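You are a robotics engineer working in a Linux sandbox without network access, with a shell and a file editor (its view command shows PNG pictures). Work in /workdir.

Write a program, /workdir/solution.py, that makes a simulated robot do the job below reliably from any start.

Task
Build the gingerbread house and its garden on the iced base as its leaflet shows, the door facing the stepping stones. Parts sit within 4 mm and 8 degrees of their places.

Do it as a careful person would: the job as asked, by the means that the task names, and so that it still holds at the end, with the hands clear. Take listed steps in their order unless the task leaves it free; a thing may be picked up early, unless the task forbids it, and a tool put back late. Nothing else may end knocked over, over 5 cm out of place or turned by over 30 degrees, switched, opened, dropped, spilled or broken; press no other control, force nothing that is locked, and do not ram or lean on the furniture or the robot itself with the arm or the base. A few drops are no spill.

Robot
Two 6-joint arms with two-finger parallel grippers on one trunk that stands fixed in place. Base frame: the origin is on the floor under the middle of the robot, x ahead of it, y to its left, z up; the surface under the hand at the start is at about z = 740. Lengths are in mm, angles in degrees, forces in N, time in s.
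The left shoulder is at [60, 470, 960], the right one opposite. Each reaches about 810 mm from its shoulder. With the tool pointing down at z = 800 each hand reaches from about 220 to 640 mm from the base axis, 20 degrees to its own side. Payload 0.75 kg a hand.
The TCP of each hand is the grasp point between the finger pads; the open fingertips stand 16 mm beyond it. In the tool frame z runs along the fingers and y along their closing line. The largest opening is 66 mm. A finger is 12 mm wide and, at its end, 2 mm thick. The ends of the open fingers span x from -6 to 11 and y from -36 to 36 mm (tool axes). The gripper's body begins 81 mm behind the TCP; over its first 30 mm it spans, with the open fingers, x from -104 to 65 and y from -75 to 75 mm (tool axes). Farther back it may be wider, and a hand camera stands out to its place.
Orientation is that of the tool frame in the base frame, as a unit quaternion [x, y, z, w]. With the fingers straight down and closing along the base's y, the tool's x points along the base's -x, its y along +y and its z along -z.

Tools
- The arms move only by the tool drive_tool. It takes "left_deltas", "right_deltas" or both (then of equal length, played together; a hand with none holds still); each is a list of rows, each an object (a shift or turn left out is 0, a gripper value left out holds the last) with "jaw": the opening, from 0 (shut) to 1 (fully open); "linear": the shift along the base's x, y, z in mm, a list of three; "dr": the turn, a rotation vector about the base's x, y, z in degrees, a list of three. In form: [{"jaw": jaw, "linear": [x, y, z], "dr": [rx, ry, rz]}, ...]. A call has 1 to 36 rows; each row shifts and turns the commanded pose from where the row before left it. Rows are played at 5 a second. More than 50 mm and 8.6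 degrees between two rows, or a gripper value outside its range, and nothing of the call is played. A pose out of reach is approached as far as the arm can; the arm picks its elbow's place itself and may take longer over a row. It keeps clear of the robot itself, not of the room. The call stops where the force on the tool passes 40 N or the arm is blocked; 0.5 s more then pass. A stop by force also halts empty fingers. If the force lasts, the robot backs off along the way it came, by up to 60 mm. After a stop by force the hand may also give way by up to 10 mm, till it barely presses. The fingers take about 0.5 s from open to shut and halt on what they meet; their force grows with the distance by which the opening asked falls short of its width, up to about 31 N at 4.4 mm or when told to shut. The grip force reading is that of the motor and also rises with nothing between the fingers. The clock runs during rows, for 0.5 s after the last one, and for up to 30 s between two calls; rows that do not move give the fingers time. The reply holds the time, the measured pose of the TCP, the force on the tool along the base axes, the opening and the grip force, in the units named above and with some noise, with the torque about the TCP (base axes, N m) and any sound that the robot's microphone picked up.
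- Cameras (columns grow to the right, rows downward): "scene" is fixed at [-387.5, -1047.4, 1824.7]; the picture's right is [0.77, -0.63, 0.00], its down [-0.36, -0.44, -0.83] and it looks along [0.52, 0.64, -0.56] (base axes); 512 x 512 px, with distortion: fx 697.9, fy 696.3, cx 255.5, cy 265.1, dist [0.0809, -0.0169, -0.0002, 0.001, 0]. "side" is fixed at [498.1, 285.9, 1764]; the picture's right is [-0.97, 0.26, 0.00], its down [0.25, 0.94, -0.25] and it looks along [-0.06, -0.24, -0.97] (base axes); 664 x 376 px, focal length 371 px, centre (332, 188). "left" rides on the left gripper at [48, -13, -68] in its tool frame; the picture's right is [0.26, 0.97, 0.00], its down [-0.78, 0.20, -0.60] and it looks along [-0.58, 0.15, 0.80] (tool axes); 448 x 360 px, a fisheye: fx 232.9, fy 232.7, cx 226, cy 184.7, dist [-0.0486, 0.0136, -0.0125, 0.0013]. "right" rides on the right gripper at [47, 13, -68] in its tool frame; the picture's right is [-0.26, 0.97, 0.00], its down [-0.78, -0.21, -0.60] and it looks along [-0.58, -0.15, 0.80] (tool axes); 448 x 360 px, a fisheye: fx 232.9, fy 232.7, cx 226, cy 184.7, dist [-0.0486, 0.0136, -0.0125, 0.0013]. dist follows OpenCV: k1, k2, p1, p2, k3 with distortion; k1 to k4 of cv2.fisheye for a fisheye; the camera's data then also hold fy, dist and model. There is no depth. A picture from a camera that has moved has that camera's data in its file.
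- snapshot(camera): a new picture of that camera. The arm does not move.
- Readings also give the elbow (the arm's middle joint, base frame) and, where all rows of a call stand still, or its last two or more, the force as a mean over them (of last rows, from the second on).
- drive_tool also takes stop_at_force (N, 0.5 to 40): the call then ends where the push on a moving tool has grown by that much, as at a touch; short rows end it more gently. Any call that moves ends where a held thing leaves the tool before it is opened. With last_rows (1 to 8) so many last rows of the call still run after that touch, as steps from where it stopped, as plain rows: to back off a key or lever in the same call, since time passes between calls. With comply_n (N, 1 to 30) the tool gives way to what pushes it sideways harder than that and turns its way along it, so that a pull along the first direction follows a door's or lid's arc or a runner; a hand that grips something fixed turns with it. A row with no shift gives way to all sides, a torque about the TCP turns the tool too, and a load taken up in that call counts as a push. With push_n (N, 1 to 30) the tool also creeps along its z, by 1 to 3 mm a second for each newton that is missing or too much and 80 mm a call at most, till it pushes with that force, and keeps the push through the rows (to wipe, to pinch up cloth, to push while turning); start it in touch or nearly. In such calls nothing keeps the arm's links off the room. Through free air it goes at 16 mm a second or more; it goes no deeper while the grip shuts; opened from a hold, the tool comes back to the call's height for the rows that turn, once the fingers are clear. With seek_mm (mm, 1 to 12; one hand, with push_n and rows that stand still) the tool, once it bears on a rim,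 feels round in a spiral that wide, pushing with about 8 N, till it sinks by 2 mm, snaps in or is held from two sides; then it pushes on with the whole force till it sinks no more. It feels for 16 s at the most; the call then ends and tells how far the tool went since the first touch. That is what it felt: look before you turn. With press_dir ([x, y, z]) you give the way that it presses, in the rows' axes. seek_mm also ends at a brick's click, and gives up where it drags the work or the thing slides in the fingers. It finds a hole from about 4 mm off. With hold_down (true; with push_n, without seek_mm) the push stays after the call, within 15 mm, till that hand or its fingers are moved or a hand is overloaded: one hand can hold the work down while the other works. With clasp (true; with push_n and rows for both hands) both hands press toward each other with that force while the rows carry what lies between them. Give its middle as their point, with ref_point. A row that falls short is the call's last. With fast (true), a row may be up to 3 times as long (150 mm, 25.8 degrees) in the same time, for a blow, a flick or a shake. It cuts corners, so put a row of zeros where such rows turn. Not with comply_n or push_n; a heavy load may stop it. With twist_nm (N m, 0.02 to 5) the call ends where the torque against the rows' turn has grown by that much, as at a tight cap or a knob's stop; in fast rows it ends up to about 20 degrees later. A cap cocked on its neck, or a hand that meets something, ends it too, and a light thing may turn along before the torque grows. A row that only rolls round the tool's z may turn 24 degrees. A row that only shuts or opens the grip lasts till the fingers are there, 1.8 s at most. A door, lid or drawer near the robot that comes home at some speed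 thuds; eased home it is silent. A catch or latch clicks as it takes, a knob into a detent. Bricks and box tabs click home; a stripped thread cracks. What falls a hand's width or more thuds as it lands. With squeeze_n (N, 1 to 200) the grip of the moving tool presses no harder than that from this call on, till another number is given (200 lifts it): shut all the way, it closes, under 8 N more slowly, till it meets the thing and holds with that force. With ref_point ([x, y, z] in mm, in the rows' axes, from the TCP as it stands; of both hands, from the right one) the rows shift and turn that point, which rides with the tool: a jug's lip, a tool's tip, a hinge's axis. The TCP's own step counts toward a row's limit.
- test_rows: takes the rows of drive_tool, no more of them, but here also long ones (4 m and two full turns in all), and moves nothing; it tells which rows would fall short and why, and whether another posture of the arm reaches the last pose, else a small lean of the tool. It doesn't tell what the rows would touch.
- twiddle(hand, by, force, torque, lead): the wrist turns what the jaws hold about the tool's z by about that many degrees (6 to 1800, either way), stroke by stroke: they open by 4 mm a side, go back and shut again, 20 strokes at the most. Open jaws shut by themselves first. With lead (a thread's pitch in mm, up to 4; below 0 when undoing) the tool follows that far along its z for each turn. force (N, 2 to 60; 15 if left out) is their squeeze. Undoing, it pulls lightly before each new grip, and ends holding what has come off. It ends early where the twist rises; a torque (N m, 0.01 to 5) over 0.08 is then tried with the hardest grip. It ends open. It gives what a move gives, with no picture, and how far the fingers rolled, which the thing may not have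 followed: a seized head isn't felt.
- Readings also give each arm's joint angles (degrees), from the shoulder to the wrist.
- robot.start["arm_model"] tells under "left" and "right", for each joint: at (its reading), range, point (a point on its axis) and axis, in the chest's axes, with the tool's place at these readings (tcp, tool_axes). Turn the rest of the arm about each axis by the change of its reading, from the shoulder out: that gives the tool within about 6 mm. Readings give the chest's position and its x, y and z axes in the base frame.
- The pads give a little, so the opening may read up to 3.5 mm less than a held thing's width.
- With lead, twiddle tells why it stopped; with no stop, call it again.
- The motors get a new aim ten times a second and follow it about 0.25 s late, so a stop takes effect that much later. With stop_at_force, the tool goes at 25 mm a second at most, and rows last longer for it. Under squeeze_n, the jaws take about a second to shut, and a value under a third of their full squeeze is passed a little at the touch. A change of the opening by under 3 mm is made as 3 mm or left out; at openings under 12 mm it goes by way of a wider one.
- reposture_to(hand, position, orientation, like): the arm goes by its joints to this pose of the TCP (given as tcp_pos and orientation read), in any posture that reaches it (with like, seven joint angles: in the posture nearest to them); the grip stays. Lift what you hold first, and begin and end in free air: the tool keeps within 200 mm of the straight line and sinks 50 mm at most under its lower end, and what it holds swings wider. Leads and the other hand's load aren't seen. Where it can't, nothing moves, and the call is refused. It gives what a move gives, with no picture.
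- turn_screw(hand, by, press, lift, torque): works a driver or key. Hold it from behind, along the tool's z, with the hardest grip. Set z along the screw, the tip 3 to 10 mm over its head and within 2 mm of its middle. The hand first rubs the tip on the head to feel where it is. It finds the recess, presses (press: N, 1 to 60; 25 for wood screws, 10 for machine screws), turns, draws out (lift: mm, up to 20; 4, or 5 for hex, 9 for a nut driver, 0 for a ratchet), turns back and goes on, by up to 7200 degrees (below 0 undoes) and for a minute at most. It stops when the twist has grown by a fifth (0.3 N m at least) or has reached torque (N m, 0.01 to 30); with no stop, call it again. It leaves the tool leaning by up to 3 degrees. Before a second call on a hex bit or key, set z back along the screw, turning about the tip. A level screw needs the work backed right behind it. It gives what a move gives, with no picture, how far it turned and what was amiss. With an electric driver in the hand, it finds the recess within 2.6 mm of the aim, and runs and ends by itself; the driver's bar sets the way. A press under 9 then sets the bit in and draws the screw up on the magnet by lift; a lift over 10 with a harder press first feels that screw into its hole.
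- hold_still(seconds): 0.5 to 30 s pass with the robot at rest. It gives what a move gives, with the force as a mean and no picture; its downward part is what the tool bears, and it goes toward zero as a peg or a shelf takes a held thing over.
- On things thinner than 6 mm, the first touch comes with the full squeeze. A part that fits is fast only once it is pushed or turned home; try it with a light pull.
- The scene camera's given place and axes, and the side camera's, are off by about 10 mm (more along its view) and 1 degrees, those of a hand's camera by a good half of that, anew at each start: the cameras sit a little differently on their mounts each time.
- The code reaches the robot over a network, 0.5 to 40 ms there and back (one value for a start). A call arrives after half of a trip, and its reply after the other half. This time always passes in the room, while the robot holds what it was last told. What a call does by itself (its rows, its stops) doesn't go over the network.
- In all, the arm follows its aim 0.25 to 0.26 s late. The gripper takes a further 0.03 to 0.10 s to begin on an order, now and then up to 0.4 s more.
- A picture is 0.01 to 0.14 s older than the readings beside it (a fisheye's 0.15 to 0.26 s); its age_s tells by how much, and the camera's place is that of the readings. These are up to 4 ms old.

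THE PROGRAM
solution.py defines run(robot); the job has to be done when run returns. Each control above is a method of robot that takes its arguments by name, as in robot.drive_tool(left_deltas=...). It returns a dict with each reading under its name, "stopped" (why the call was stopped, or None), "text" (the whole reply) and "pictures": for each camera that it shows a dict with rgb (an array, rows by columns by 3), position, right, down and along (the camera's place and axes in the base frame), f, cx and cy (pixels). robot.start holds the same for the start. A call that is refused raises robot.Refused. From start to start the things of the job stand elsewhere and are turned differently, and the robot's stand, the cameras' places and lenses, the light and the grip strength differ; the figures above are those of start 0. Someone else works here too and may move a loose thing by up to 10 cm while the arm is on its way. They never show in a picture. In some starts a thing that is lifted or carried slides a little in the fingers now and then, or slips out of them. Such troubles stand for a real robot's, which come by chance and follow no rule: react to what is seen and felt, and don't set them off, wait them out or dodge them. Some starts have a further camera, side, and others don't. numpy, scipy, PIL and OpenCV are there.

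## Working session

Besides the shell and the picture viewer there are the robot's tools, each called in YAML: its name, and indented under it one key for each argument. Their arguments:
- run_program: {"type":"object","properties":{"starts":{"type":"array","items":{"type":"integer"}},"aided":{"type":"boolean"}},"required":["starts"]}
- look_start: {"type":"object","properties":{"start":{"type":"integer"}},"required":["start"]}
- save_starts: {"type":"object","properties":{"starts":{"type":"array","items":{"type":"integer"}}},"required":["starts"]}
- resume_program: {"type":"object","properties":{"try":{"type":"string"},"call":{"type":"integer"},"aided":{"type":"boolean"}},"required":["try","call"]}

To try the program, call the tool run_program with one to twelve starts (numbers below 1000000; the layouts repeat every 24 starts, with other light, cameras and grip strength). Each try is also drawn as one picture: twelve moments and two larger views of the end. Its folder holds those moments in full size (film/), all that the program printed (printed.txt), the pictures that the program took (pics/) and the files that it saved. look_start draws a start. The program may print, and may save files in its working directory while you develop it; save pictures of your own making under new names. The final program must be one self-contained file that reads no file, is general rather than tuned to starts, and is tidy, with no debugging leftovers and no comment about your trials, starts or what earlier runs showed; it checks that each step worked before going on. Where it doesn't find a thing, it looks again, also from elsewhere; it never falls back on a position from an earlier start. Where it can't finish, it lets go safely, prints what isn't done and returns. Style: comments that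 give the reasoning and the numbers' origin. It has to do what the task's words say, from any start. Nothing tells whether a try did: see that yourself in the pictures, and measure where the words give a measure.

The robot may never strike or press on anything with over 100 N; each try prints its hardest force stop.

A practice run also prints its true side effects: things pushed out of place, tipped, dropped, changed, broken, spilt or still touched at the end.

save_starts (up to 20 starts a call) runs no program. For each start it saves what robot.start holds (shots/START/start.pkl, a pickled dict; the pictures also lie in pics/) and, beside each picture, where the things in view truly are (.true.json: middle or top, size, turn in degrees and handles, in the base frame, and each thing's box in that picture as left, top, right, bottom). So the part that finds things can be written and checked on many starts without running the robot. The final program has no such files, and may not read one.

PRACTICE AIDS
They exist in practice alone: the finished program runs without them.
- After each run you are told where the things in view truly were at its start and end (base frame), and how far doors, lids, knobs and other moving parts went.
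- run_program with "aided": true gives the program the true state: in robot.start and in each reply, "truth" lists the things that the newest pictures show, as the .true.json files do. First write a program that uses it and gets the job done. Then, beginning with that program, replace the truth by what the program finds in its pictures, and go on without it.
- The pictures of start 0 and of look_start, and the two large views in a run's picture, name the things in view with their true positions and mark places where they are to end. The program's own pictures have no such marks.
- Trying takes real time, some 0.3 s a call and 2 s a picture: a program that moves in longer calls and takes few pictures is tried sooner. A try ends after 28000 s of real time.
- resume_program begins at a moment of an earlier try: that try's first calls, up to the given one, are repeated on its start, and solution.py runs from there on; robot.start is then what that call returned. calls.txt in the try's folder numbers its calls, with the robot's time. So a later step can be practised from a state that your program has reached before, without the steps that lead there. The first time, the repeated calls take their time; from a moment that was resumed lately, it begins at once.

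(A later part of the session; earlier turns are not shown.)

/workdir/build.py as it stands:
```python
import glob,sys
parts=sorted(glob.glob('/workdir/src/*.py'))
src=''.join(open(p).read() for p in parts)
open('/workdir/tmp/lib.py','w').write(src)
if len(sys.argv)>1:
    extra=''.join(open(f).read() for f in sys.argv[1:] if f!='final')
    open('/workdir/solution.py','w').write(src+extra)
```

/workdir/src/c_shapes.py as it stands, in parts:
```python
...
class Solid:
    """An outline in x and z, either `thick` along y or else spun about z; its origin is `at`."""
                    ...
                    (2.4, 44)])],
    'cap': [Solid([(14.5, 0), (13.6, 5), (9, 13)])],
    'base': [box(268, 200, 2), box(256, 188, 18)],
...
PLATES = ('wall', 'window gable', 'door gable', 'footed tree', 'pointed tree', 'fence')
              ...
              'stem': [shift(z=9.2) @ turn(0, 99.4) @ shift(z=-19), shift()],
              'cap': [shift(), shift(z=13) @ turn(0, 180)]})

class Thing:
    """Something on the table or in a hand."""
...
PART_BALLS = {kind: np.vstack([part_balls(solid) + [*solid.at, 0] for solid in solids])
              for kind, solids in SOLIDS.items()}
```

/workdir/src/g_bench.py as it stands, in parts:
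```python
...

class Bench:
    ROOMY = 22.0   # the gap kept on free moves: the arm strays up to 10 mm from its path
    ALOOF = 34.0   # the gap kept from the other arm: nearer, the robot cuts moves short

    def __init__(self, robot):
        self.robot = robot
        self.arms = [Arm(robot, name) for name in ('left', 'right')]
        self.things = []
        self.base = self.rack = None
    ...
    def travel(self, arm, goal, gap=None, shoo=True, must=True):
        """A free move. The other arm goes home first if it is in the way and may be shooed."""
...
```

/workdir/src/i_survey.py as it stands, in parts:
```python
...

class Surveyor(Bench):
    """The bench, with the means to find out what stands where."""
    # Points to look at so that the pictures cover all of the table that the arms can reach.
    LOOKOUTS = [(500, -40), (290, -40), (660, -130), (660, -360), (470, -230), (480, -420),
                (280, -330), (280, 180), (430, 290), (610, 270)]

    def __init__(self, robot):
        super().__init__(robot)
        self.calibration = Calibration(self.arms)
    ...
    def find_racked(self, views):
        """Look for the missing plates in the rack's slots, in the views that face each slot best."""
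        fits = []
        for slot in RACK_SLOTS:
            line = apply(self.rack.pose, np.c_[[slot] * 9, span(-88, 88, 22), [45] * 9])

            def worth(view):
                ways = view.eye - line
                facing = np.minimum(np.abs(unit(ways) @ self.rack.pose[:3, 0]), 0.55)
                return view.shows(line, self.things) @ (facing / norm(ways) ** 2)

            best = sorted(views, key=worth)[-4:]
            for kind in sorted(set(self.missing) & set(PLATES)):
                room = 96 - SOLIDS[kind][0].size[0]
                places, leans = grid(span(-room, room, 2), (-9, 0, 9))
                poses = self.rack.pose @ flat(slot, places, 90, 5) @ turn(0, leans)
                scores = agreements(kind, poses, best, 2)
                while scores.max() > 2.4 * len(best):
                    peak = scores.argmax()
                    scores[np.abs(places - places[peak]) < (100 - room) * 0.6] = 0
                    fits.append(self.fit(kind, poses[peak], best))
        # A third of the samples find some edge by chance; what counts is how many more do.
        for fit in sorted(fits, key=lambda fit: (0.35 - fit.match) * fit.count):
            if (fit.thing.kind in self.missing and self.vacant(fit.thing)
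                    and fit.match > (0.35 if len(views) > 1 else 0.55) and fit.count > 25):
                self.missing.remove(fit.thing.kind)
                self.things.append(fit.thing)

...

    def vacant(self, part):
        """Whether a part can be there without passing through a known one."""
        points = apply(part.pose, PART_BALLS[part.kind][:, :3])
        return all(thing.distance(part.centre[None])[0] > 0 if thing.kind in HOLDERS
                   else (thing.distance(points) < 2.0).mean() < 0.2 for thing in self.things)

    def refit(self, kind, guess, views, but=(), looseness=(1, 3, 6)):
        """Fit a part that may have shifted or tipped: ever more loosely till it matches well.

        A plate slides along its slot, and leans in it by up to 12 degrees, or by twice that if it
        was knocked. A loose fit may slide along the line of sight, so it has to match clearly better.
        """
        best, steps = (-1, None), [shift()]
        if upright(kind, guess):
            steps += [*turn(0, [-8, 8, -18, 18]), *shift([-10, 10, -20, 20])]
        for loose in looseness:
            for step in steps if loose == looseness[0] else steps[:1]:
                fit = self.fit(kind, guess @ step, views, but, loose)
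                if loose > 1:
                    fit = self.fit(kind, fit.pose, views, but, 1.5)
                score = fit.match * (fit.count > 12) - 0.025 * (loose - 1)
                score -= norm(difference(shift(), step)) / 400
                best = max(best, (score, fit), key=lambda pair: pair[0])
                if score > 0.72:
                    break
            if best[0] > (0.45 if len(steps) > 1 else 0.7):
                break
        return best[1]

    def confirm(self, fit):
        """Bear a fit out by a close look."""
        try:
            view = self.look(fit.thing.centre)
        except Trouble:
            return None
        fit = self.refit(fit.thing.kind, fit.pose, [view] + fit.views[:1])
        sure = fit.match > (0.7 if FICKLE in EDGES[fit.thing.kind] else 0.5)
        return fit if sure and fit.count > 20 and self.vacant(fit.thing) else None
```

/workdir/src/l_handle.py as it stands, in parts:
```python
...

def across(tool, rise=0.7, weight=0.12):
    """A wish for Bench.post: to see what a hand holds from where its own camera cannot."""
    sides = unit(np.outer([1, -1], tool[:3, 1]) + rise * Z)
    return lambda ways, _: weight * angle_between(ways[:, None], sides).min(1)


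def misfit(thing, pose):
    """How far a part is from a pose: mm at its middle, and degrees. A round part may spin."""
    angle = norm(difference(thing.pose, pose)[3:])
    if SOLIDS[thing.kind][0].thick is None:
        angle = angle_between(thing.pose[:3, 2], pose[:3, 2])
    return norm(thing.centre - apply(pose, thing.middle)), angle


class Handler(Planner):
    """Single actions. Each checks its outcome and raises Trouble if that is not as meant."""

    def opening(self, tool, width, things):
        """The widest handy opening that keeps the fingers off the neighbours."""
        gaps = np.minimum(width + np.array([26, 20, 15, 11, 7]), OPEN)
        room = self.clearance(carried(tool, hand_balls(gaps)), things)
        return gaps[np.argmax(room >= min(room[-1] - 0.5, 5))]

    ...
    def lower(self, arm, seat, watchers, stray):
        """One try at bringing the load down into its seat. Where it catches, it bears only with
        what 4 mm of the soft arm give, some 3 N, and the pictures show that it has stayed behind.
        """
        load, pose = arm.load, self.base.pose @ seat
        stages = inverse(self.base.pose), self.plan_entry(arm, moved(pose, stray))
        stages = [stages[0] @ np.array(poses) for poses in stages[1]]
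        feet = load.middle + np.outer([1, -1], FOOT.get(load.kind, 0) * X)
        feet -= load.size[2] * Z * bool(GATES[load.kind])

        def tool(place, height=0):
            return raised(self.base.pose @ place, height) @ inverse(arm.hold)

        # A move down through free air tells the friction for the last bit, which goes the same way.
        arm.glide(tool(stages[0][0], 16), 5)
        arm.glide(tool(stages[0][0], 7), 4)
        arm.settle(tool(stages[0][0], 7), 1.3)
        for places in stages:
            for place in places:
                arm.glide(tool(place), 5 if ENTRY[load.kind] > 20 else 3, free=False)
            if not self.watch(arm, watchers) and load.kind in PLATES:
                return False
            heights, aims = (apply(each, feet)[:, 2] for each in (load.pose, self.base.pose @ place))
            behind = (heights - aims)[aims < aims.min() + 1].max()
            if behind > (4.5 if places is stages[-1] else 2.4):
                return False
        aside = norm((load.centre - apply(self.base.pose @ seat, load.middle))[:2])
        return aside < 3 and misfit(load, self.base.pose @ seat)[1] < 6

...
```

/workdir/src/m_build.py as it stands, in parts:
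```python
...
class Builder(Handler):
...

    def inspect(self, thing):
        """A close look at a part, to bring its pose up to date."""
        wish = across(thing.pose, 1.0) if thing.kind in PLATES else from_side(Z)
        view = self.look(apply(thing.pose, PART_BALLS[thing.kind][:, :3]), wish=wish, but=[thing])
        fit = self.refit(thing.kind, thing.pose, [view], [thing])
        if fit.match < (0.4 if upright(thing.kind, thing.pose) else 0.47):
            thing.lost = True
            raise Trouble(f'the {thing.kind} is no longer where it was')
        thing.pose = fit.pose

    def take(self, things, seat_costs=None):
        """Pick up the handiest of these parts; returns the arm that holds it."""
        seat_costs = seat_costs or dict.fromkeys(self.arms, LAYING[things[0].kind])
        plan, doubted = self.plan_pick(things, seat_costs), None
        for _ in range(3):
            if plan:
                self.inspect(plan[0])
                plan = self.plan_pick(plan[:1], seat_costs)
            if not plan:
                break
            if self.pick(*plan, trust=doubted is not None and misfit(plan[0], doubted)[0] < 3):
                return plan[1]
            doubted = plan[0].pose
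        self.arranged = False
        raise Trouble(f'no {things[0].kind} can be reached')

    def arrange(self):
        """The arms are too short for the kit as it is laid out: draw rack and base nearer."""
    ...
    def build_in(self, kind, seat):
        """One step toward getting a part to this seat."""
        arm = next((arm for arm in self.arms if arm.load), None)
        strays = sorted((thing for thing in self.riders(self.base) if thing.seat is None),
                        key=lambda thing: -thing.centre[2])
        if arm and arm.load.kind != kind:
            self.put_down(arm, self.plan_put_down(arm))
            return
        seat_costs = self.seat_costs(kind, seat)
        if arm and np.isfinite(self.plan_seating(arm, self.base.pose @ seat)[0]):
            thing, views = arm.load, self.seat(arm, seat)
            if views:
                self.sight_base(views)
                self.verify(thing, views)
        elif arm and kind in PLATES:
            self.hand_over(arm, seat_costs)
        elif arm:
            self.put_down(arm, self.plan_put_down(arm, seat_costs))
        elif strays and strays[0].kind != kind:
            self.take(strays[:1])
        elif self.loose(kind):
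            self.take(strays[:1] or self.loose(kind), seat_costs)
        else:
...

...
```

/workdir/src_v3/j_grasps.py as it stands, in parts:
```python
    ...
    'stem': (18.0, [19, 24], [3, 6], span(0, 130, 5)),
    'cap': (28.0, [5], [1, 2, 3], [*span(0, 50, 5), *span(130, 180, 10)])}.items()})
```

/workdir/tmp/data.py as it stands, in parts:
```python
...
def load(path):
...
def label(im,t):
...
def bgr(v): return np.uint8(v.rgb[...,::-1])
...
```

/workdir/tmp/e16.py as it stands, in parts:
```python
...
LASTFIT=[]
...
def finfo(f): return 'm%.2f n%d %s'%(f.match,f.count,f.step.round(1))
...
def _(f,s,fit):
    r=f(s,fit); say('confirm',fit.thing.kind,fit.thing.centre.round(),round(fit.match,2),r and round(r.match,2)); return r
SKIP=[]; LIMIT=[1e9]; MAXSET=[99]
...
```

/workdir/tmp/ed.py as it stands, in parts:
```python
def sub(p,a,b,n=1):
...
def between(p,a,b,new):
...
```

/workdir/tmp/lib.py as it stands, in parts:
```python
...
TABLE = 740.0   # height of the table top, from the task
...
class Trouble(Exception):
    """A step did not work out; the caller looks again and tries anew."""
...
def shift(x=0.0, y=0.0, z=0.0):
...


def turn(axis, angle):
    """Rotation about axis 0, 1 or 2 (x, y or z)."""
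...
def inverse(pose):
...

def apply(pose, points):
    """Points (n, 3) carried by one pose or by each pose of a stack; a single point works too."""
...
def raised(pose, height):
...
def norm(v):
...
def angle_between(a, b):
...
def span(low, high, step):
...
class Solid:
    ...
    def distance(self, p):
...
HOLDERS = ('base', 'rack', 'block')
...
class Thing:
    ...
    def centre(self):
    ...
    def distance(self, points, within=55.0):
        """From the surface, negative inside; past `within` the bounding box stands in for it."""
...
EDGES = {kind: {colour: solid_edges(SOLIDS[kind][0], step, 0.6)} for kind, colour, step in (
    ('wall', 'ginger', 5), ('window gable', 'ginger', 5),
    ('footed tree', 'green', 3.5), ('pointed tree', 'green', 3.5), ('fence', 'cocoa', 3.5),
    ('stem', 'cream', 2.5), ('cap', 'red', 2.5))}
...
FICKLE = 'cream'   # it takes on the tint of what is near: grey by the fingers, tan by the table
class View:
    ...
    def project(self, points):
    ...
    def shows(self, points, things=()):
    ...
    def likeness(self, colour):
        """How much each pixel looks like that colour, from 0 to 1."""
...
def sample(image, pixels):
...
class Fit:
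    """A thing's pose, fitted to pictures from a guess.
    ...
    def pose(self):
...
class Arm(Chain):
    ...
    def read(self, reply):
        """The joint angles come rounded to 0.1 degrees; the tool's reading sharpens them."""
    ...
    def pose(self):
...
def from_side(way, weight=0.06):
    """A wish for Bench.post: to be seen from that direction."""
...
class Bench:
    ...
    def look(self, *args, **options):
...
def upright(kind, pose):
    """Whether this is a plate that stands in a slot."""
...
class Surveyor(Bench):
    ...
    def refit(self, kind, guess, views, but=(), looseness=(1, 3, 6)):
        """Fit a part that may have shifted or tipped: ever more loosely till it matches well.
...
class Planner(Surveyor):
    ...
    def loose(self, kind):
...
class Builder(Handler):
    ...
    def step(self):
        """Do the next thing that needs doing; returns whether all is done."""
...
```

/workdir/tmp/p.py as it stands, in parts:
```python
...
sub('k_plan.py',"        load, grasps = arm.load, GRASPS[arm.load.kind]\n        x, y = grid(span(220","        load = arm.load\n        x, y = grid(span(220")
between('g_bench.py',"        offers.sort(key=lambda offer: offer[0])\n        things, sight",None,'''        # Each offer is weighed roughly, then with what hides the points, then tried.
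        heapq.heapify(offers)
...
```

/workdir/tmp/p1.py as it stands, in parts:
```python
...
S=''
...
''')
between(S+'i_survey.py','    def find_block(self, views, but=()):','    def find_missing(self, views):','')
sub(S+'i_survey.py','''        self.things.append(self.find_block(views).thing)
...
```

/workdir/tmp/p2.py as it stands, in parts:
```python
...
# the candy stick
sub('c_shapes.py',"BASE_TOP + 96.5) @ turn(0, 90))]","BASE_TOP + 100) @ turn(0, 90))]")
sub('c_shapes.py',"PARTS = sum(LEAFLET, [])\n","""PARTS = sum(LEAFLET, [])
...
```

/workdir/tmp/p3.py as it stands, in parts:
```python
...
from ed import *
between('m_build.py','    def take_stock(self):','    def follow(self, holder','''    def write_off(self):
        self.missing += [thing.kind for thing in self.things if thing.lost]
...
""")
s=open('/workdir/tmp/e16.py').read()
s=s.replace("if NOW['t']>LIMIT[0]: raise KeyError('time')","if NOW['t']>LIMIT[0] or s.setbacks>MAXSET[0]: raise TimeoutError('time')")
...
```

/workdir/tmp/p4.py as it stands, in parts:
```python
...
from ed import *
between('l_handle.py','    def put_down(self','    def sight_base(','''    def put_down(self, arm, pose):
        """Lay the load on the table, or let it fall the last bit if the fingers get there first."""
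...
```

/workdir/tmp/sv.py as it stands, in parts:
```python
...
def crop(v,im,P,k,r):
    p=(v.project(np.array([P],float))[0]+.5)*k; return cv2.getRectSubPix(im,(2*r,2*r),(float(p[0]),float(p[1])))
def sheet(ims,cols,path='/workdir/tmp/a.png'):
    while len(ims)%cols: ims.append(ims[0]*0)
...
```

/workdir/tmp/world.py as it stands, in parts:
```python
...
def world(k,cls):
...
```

```bash
cd /workdir; cat > tmp/p5.py <<'EOF'
import sys; sys.path.insert(0,'/workdir/tmp')
from ed import *
sub('c_shapes.py',"Solid([(14.5, 0), (13.6, 5), (9, 13)])","Solid([(13.3, 0), (14.5, 2.6), (13.7, 7.5), (9, 15.3)])")
sub('c_shapes.py',"shift(z=13) @ turn(0, 180)","shift(z=15.3) @ turn(0, 180)")
sub('j_grasps.py',"'cap': (28.0, [5], [1, 2, 3],","'cap': (28.5, [5.5], [2, 3, 4],")
sub('l_handle.py',"misfit(load, self.base.pose @ seat)[1] < 6","misfit(load, self.base.pose @ seat)[1] < (10 if load.kind == 'cap' else 6)")
between('m_build.py','    def inspect(self','    def take(self','''    def inspect(self, thing):
        """A close look at a part, to bring its pose up to date.

        One picture hardly tells distance, so a part that is not quite as thought gets a second.
        """
        def aside(ways, _):
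            return 0.15 * np.abs(angle_between(ways, views[0].eye - thing.centre) - 45)

        spots, views = apply(thing.pose, PART_BALLS[thing.kind][:, :3]), []
        for wish in (across(thing.pose, 1.0) if thing.kind in PLATES else from_side(Z), aside):
            views.append(self.look(spots, wish=wish, but=[thing]))
            fit = self.refit(thing.kind, thing.pose, views, [thing])
            if fit.match > 0.55 and misfit(thing, fit.pose)[0] < 3.5:
                break
        if fit.match < (0.4 if upright(thing.kind, thing.pose) else 0.47):
            thing.lost = True
            raise Trouble(f'the {thing.kind} is no longer where it was')
        thing.pose = fit.pose

''')
EOF
python3 tmp/p5.py; python3 build.py; cd tmp; cat > cap2.py <<'EOF'
from sv import *
# refit the cap with the new model in recorded views
for r,ids in {'027_start7':[[55],[56],[28],[126],[127],[126,127]],'027_start3':[[68,69,70]],'027_start0':[[92,93,94]],'027_start10':[[150,151,152]]}.items():
    V,L=load(r)
    for g in ids:
        T=[Thing(a,p) for a,p,_,h in V[min(g[-1]+1,len(V)-1)].d['things']]; c=[t for t in T if t.kind=='cap']
        if not c: continue
        c=c[0]; b=[t for t in T if t.kind=='base'][0]
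        f=Fit('cap',raised(c.pose,-1.5),[V[i] for i in g],[3,3,3,1.5,1.5,3],[t for t in T if t is not c]); print(r,g,round(f.match,2),f.count,f.pose[:3,3].round(1),apply(inverse(b.pose),f.pose[:3,3]).round(1))
EOF
python3 cap2.py; ./nt.sh 027_start10 20 80 | grep -v "sight_base\|gauge" | cut -c1-140
```

```text
027_start7 [55] 0.35 38 [ 468.4 -366.5  774. ] [-109.1 -349.5   34.2]
027_start7 [56] 0.0 0 [346.   10.4 973.3] [-17.6  36.1 233.4]
027_start7 [28] 0.84 38 [ 473.3 -358.1  763.1] [-201.2 -283.5   23.1]
027_start7 [126] 0.99 28 [481.  -28.3 772. ] [ 76.1 -68.9  32.1]
027_start7 [127] 0.59 28 [479.7 -31.2 775.5] [ 73.5 -70.6  35.7]
027_start7 [126, 127] 0.75 56 [480.9 -28.5 768.9] [ 75.9 -68.9  29.1]
027_start3 [68, 69, 70] 0.77 84 [303.4 105.9 780.9] [ 42.6 -46.8  41.5]
027_start0 [92, 93, 94] 0.83 84 [314.7  92.9 781.4] [ 42.6 -47.5  41.9]
027_start10 [150, 151, 152] 0.87 84 [281.4 -68.2 780.7] [ 41.7 -46.8  40.8]
155 v23 confirm roof [556 -298 756] 0.8 0.93
162 v24 confirm roof [762 -384 756] 0.77 0.9
171 v25 confirm candy stick [437 -319 761] 0.58 0.8
180 v26 confirm lollipop [646 -231 748] 0.75 0.8
189 v27 confirm lollipop [280 54 751] 0.7 0.83
197 v28 confirm cap [421 -399 767] 0.65 0.85
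205 v29 confirm stem [653 -308 762] 0.7 None
209 v30 confirm stem [769 -462 762] 0.4 None
219 v31 confirm stem [180 -444 749] 0.31 None
227 v32 confirm stem [581 163 782] 0.31 None
231 v33 confirm stem [433 43 779] 0.3 None
240 v34 confirm stem [470 -385 766] 0.38 None
243 v35 confirm stem [446 -402 767] 0.32 None
253 v36 confirm stem [638 500 768] 0.39 None
258 v37 confirm stem [723 -408 769] 0.35 None
258 v37 prepare missing ['stem'] ['base [514 -70 749]', 'leaflet [842 -66 875]', 'rack [490 215 746]', 'block [412 -330 750]', 'roof [556 -2
314 v47 follow base [514 -70 749]m0.76 n1465 [-0.5 -0.3 0.3 -0 0 -0.2]
314 v47 follow rack [490 215 746]m0.79 n840 [0.7 0.5 -0 -0 0 -0.2]
314 v47 follow block [412 -330 750]m0.19 n1217 [0.4 0.2 -0 -0 0 -3]
314 v47 review done
324 v48 confirm stem [654 -310 761] 0.46 None
331 v49 confirm stem [750 147 764] 0.41 None
338 v50 confirm stem [753 -461 749] 0.33 None
345 v51 confirm stem [460 177 781] 0.42 None
349 v52 confirm stem [592 177 780] 0.35 None
357 v53 confirm stem [471 -384 767] 0.46 None
360 v54 confirm stem [458 -378 771] 0.35 None
368 v55 confirm stem [587 484 768] 0.47 None
374 v56 confirm stem [707 60 766] 0.4 None
374 v56 take_stock missing ['stem']
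381 v57 inspect lollipop [281 54 747]m0.92 n63 [0.4 1 -0.5 1.7 0.1 0.5]
389 v58 pregrasp m0.89 n83 [-0.1 -0.7 0.7 -0.4 -0.2 -0.1]
400 v58 closed 20.0/23 force 5.1 [0 -0 -0.5 -0.1 0 -0.1]
403 v59 pick True lollipop [280 54 769] left tilt 2 gap 20.0 slack 32
416 v60 put_down [302 170 752]
443 v61 drag base [315 -29 749] [-200 40 -0]
479 v67 find_holder base [331 -32 749] -95
479 v67 step TROUBLE no stem can be found [('step', 2497), ('build_in', 2475)]
530 v76 follow base [331 -32 749]m0.94 n1055 [-0.8 -0.1 0.2 -0 0 -0]
530 v76 follow rack [490 215 746]m0.78 n510 [0.9 -2.8 -0.1 0 0 -0.2]
530 v76 follow block [412 -330 750]m0.56 n1041 [-2 -0.2 -0.4 -0 0 0.1]
530 v76 review done
538 v77 confirm stem [849 -330 761] 0.86 None
542 v78 confirm stem [652 -310 762] 0.74 0.76
542 v78 take_stock missing []
546 v79 inspect stem [652 -310 763]m0.65 n67 [0 -0 0.3 -0.2 0.1 -0.8]
550 v80 pregrasp m0.67 n70 [0.6 -0.4 -0.1 -0.8 0 0.3]
560 v80 closed 17.8/18 force 3.6 [-0.5 0.3 0.6 -0.1 0.2 -0]
```

```bash
cd /workdir; sed -i 's/Solid(\[(13.3, 0), (14.5, 2.6), (13.7, 7.5), (9, 15.3)\])/Solid([(13.4, 0), (14.8, 2.8), (13.9, 8), (9.3, 15.3)])/' src/c_shapes.py; python3 build.py; cd tmp; python3 cap2.py | tail -7; cat > st.py <<'EOF'
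from sv import *
V,L=load('027_start10'); P=[p for a,p,_,h in V[79].d['things'] if a=='stem'][0]; ims=[]
for i in (28,47,77,78,79):
    v=V[i]; f=Fit('stem',P,[v],[3,3,1,1.5,1.5,3]); print(i,round(f.match,2),f.count,f.step.round(1),angle_between(v.eye-f.thing.centre,Z).round(),norm(v.eye-f.thing.centre).round())
    im=cv2.resize(bgr(v),None,fx=5,fy=5,interpolation=cv2.INTER_CUBIC); ims.append(label(crop(v,im,f.thing.centre,5,140),str(i)))
    l=cv2.resize(np.uint8(v.likeness('cream')*255),None,fx=5,fy=5); ims.append(crop(v,cv2.merge([l,l,l]),f.thing.centre,5,140))
sheet(ims[::2]+ims[1::2],5)
EOF
python3 st.py
```

```text
027_start7 [28] 0.92 36 [ 472.1 -358.   761.3] [-202.3 -283.    21.3]
027_start7 [126] 0.99 28 [481.3 -28.3 768.9] [ 76.3 -69.   29. ]
027_start7 [127] 0.59 28 [480.3 -30.5 774. ] [ 74.4 -70.3  34.2]
027_start7 [126, 127] 0.81 56 [481.2 -28.4 768.3] [ 76.2 -69.   28.4]
027_start3 [68, 69, 70] 0.85 84 [303.5 105.9 780.3] [ 42.6 -46.8  40.9]
027_start0 [92, 93, 94] 0.88 84 [314.7  92.8 780.7] [ 42.6 -47.5  41.2]
027_start10 [150, 151, 152] 0.94 84 [281.4 -68.2 779.8] [ 41.6 -46.8  39.8]
28 0.61 72 [ 0.4 -0.4 -0.1 -1.1  1.8  0.1] 5.0 219.0
47 0.78 72 [ 0.8  1.   0.1  0.1  0.5 -0.2] 5.0 168.0
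77 0.73 67 [-0.   0.6 -0.2  1.7 -0.  -0.5] 5.0 167.0
78 0.65 67 [-0.1  0.4  0.1  0.8  0.2 -0.2] 5.0 169.0
79 0.73 70 [ 0.5 -1.3  0.1 -2.7 -0.2 -0. ] 12.0 135.0
```

View /workdir/tmp/a.png

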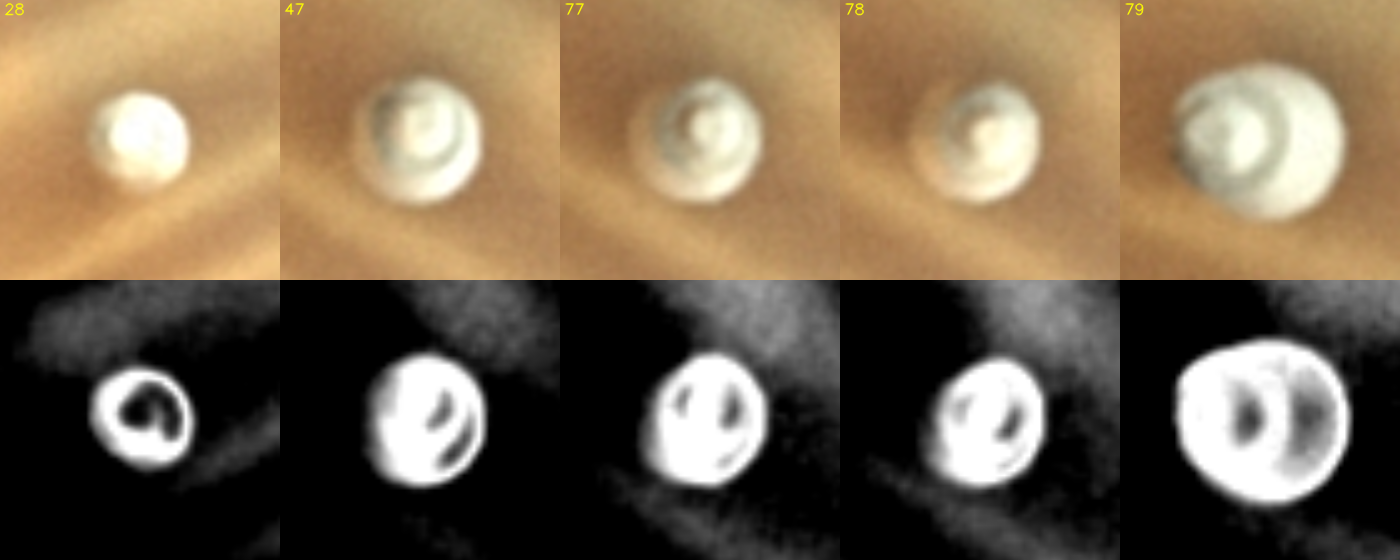

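```bash
cd /workdir/tmp; cat > st2.py <<'EOF'
from sv import *
import glob,os
rows=[]
for r in sorted(glob.glob('../runs/025_*')+glob.glob('../runs/027_*')):
    r=os.path.basename(r)
    try: V,L=load(r)
    except Exception: continue
    idx=[i for i,v in enumerate(V[:90]) if any(a=='stem' and not h and not s for a,p,s,h in v.d['things'])]
    if not idx: continue
    T=[Thing(a,p) for a,p,_,h in V[idx[0]].d['things']]; st=[t for t in T if t.kind=='stem'][0]; out=[]
    for i in range(8,idx[0]+1):
        v=V[i]; d=norm(v.eye-st.centre)
        if d<330 and v.shows(st.centre[None])[0]:
            f=Fit('stem',st.pose,[v],[3,3,1,1.5,1.5,3],[t for t in T if t is not st],shift(*st.centre))
            if f.count>20: out.append('%2.0f/%3.0f:%.2f'%(angle_between(v.eye-st.centre,Z),d,f.match))
    print(r,'up' if st.pose[2,2]>.9 else 'lying',st.centre.round(),' '.join(out))
EOF
python3 st2.py; grep -h "confirm stem" ../runs/025_*/note.txt | awk '{print $(NF-1),$NF}' | sort | uniq -c | tr '\n' ';'
```

```text
025_start0 up [ 482. -327.  768.] 32/298:0.76 24/270:0.60 16/260:0.81 36/311:0.75 44/285:0.79 44/282:0.69 37/268:0.48 18/274:0.52  6/211:0.52
025_start1 up [384. -44. 760.] 28/288:0.80 17/267:0.79 13/268:0.78 11/270:0.65  5/219:0.62 16/267:0.81
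025_start13 up [ 641. -192.  762.] 21/260:0.74 32/301:0.87 31/299:0.85 34/259:0.85 31/257:0.93 44/306:0.77  5/222:0.55
025_start16 up [ 463. -251.  761.] 39/329:0.69  9/262:0.82 30/300:0.90 35/315:0.75 30/324:0.90 21/282:0.78 42/304:0.61  5/280:0.56 43/308:0.84 15/291:0.75 39/324:0.73 36/315:0.57 14/265:0.72 25/285:0.89 38/328:0.68  5/168:0.71
025_start2 up [290.  45. 753.] 16/276:0.89 24/291:0.35  5/227:0.67 34/322:0.71
025_start3 up [ 653. -256.  761.] 32/285:0.78 20/273:0.83 33/306:0.76  5/222:0.64
025_start4 up [ 695. -299.  758.] 34/295:0.60 16/272:0.78 25/242:0.83 42/329:0.39  5/226:0.82
025_start5 up [ 369. -236.  769.] 26/279:0.81 39/325:0.80 24/276:0.81 44/277:0.74 20/232:0.68  5/276:0.52
025_start7 up [ 637. -367.  760.] 39/315:0.66  4/259:0.52 30/300:0.85 30/250:0.50 16/214:0.79  6/222:0.73 38/304:0.75 36/275:0.85 37/286:0.68 13/263:0.69 35/317:0.73  6/172:0.75
027_start0 up [ 482. -325.  760.] 32/302:0.79 23/277:0.44 16/266:0.78 35/317:0.70 43/288:0.52 43/288:0.42 36/272:0.54 17/281:0.73 29/258:0.91  4/218:0.60 20/255:0.82 20/240:0.67 19/238:0.76 28/292:0.45 11/263:0.75  5/169:0.75
027_start10 up [ 652. -310.  763.] 32/282:0.54 14/261:0.77 35/316:0.87 24/296:0.71 17/268:0.74 43/294:0.57 15/272:0.66  5/219:0.62 23/283:0.93 44/308:0.73 46/319:0.70 25/248:0.84 37/320:0.16  6/254:0.47  4/168:0.81 26/285:0.64 16/261:0.88 33/306:0.77  5/167:0.68  5/169:0.65
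027_start3 up [ 654. -255.  761.] 37/271:0.70  5/219:0.68
027_start7 up [ 637. -367.  763.]  4/254:0.75 30/297:0.85 33/252:0.50 14/209:0.80  5/218:0.83
      3 0.3 None;      4 0.31 None;      3 0.32 None;      6 0.33 None;      3 0.34 None;      3 0.35 None;      5 0.36 None;      3 0.37 None;      3 0.38 None;      1 0.39 None;      7 0.4 None;      1 0.41 None;      4 0.43 None;      1 0.44 None;      4 0.45 None;      2 0.46 None;      2 0.49 None;      3 0.53 None;      2 0.54 None;      1 0.56 None;      3 0.57 None;      1 0.58 None;      1 0.6 None;      1 0.61 None;      1 0.62 None;      1 0.63 None;      1 0.64 0.76;      1 0.65 0.71;      2 0.65 None;      1 0.66 0.7;      1 0.68 0.7;      1 0.69 0.74;      1 0.69 None;      1 0.7 0.74;      1 0.7 None;      1 0.72 0.77;      1 0.75 0.75;      1 0.75 None;      1 0.76 0.71;      1 0.76 None;      1 0.77 0.96;      1 0.78 0.81;      1 0.78 None;      1 0.89 0.81;      1 0.95 None;
```

```bash
cd /workdir; cat > tmp/p6.py <<'EOF'
import sys; sys.path.insert(0,'/workdir/tmp')
from ed import *
between('m_build.py','    def inspect(self','    def take(self','''    def inspect(self, thing):
        """A close look at a part, to bring its pose up to date."""
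        fit = self.examine(thing, 0.55)
        if fit.match < (0.4 if upright(thing.kind, thing.pose) else 0.47):
            thing.lost = True
            raise Trouble(f'the {thing.kind} is no longer where it was')
        thing.pose = fit.pose

''')
between('i_survey.py','    def confirm(self, fit):',None,'''    def examine(self, thing, enough):
        """Fit a part in a close look. One picture hardly tells distance, so a part that is not
        quite as thought gets a second, from aside. A standing stem is a mere disc from above.
        """
        def first(ways, _):
            return 0.1 * np.abs(angle_between(ways, Z) - 28 * (thing.kind == 'stem'))

        def aside(ways, q):
            apart = angle_between(ways, views[0].eye - thing.centre)
            return 0.15 * np.abs(apart - 45) + first(ways, q) / 3

        spots, views = apply(thing.pose, PART_BALLS[thing.kind][:, :3]), []
        for wish in (across(thing.pose, 1.0) if upright(thing.kind, thing.pose) else first, aside):
            views.append(self.look(spots, wish=wish, but=[thing]))
            fit = self.refit(thing.kind, thing.pose, views, [thing])
            if fit.match > enough and misfit(thing, fit.pose)[0] < 3.5:
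                break
        return fit

    def confirm(self, fit):
        """Bear a fit out by close looks."""
        try:
            fit = self.examine(fit.thing, 0.8)
        except Trouble:
            return None
        sure = fit.match > (0.64 if FICKLE in EDGES[fit.thing.kind] else 0.5) and fit.count > 20
        if fit.thing.kind == 'cap':   # only the dark hole in its underside tells which way up it is
            view, ring = fit.views[0], apply(turn(2, span(0, 315, 45)), 8 * X)
            red = sample(view.rgb, view.project(fit.thing.centre + 7 * Z + [0 * ring, ring]))[..., 0]
            sure &= (red[0, 0] < 0.6 * np.median(red[1])) == (fit.pose[2, 2] < 0)
        return fit if sure and self.plausible(fit.thing) else None
''')
between('i_survey.py','    def vacant(self','    def refit(self','''    def plausible(self, part):
        """Whether a part can be there: it rests on something, and passes through nothing."""
        core = apply(part.pose, PART_BALLS[part.kind][:, :3])
        skin = apply(part.pose, np.vstack(list(EDGES[part.kind].values()))[:, :3])
        rests = np.min([skin[:, 2] - TABLE] + [thing.distance(skin) for thing in self.things]) < 6
        return rests and all(thing.distance(part.centre[None])[0] > 0 if thing.kind in HOLDERS
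                             else (thing.distance(core) < 2).mean() < 0.2 for thing in self.things)

''')
sub('i_survey.py','self.vacant(','self.plausible(',0)
s=open('/workdir/src/l_handle.py').read()
i,j,k=s.index('def across('),s.index('def misfit('),s.index('class Handler')
acr,mis=s[i:j],s[j:k]
open('/workdir/src/l_handle.py','w').write(s[:i]+s[k:])
sub('g_bench.py','class Bench:',acr.replace('to see what a hand holds from where its own camera cannot','to see a plate, or what a hand holds, from either of its faces').replace('tool','pose')+'class Bench:')
sub('i_survey.py','class Surveyor',mis+'class Surveyor')
sub('m_build.py',"elif arm and kind in PLATES:","elif arm and (kind in PLATES or kind == 'cap' and arm.hold[2, 2] > 0):   # upside down")
s=open('/workdir/tmp/e16.py').read()
s=s.replace("r and round(r.match,2)); return r","bool(r),finfo(LASTFIT[-1]),len(LASTFIT[-1].views)); return r")
open('/workdir/tmp/e16.py','w').write(s)
EOF
python3 tmp/p6.py; python3 build.py; cd tmp; cat > f4.py <<'EOF'
from fake2 import *
for k in map(int,sys.argv[1:]):
    b=world(k,S.Builder); b.rack_place=Thing('rack',b.rack.pose); print(k,end=' ')
    for arm in sorted(b.arms,key=lambda a:-abs(a.pose[1,3])): b.travel(arm,arm.home,shoo=False)
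    b.arrange()
    for kind,seat in S.PARTS:
        if kind not in('cap','fence'): t=b.loose(kind)[0]; t.seat=seat; t.pose=b.base.pose@seat
    c=b.loose('cap')[0]; c.pose=c.pose@shift(z=15.3)@turn(0,180)
    try:
        for n in range(6):
            b.step()
            if c.seat is not None: break
    except Trouble as e: print('TROUBLE',e,[(f.name,f.lineno) for f in traceback.extract_tb(e.__traceback__)][1:],end=' ')
    print()
EOF
python3 f4.py 0 3 7 10
```

```text
0 base [-160.    0.] cap:R~>L1 
3 base [-100.  -60.] cap:R~>L1 
7 rack [-100.    0.] base [-180.   20.] cap:R~>L6 
10 loll:L_ base [-200.   40.] cap:R~>L2 
```

```bash
cd /workdir; cat > tmp/s1.py <<'EOF'
def setup(robot):
    LIMIT[0]=3200; MAXSET[0]=2
EOF
python3 build.py tmp/dbg.py tmp/e16.py tmp/s1.py; python3 -c "import ast;ast.parse(open('solution.py').read())"; cp -r src src_v4
```

```text
(no output)
```

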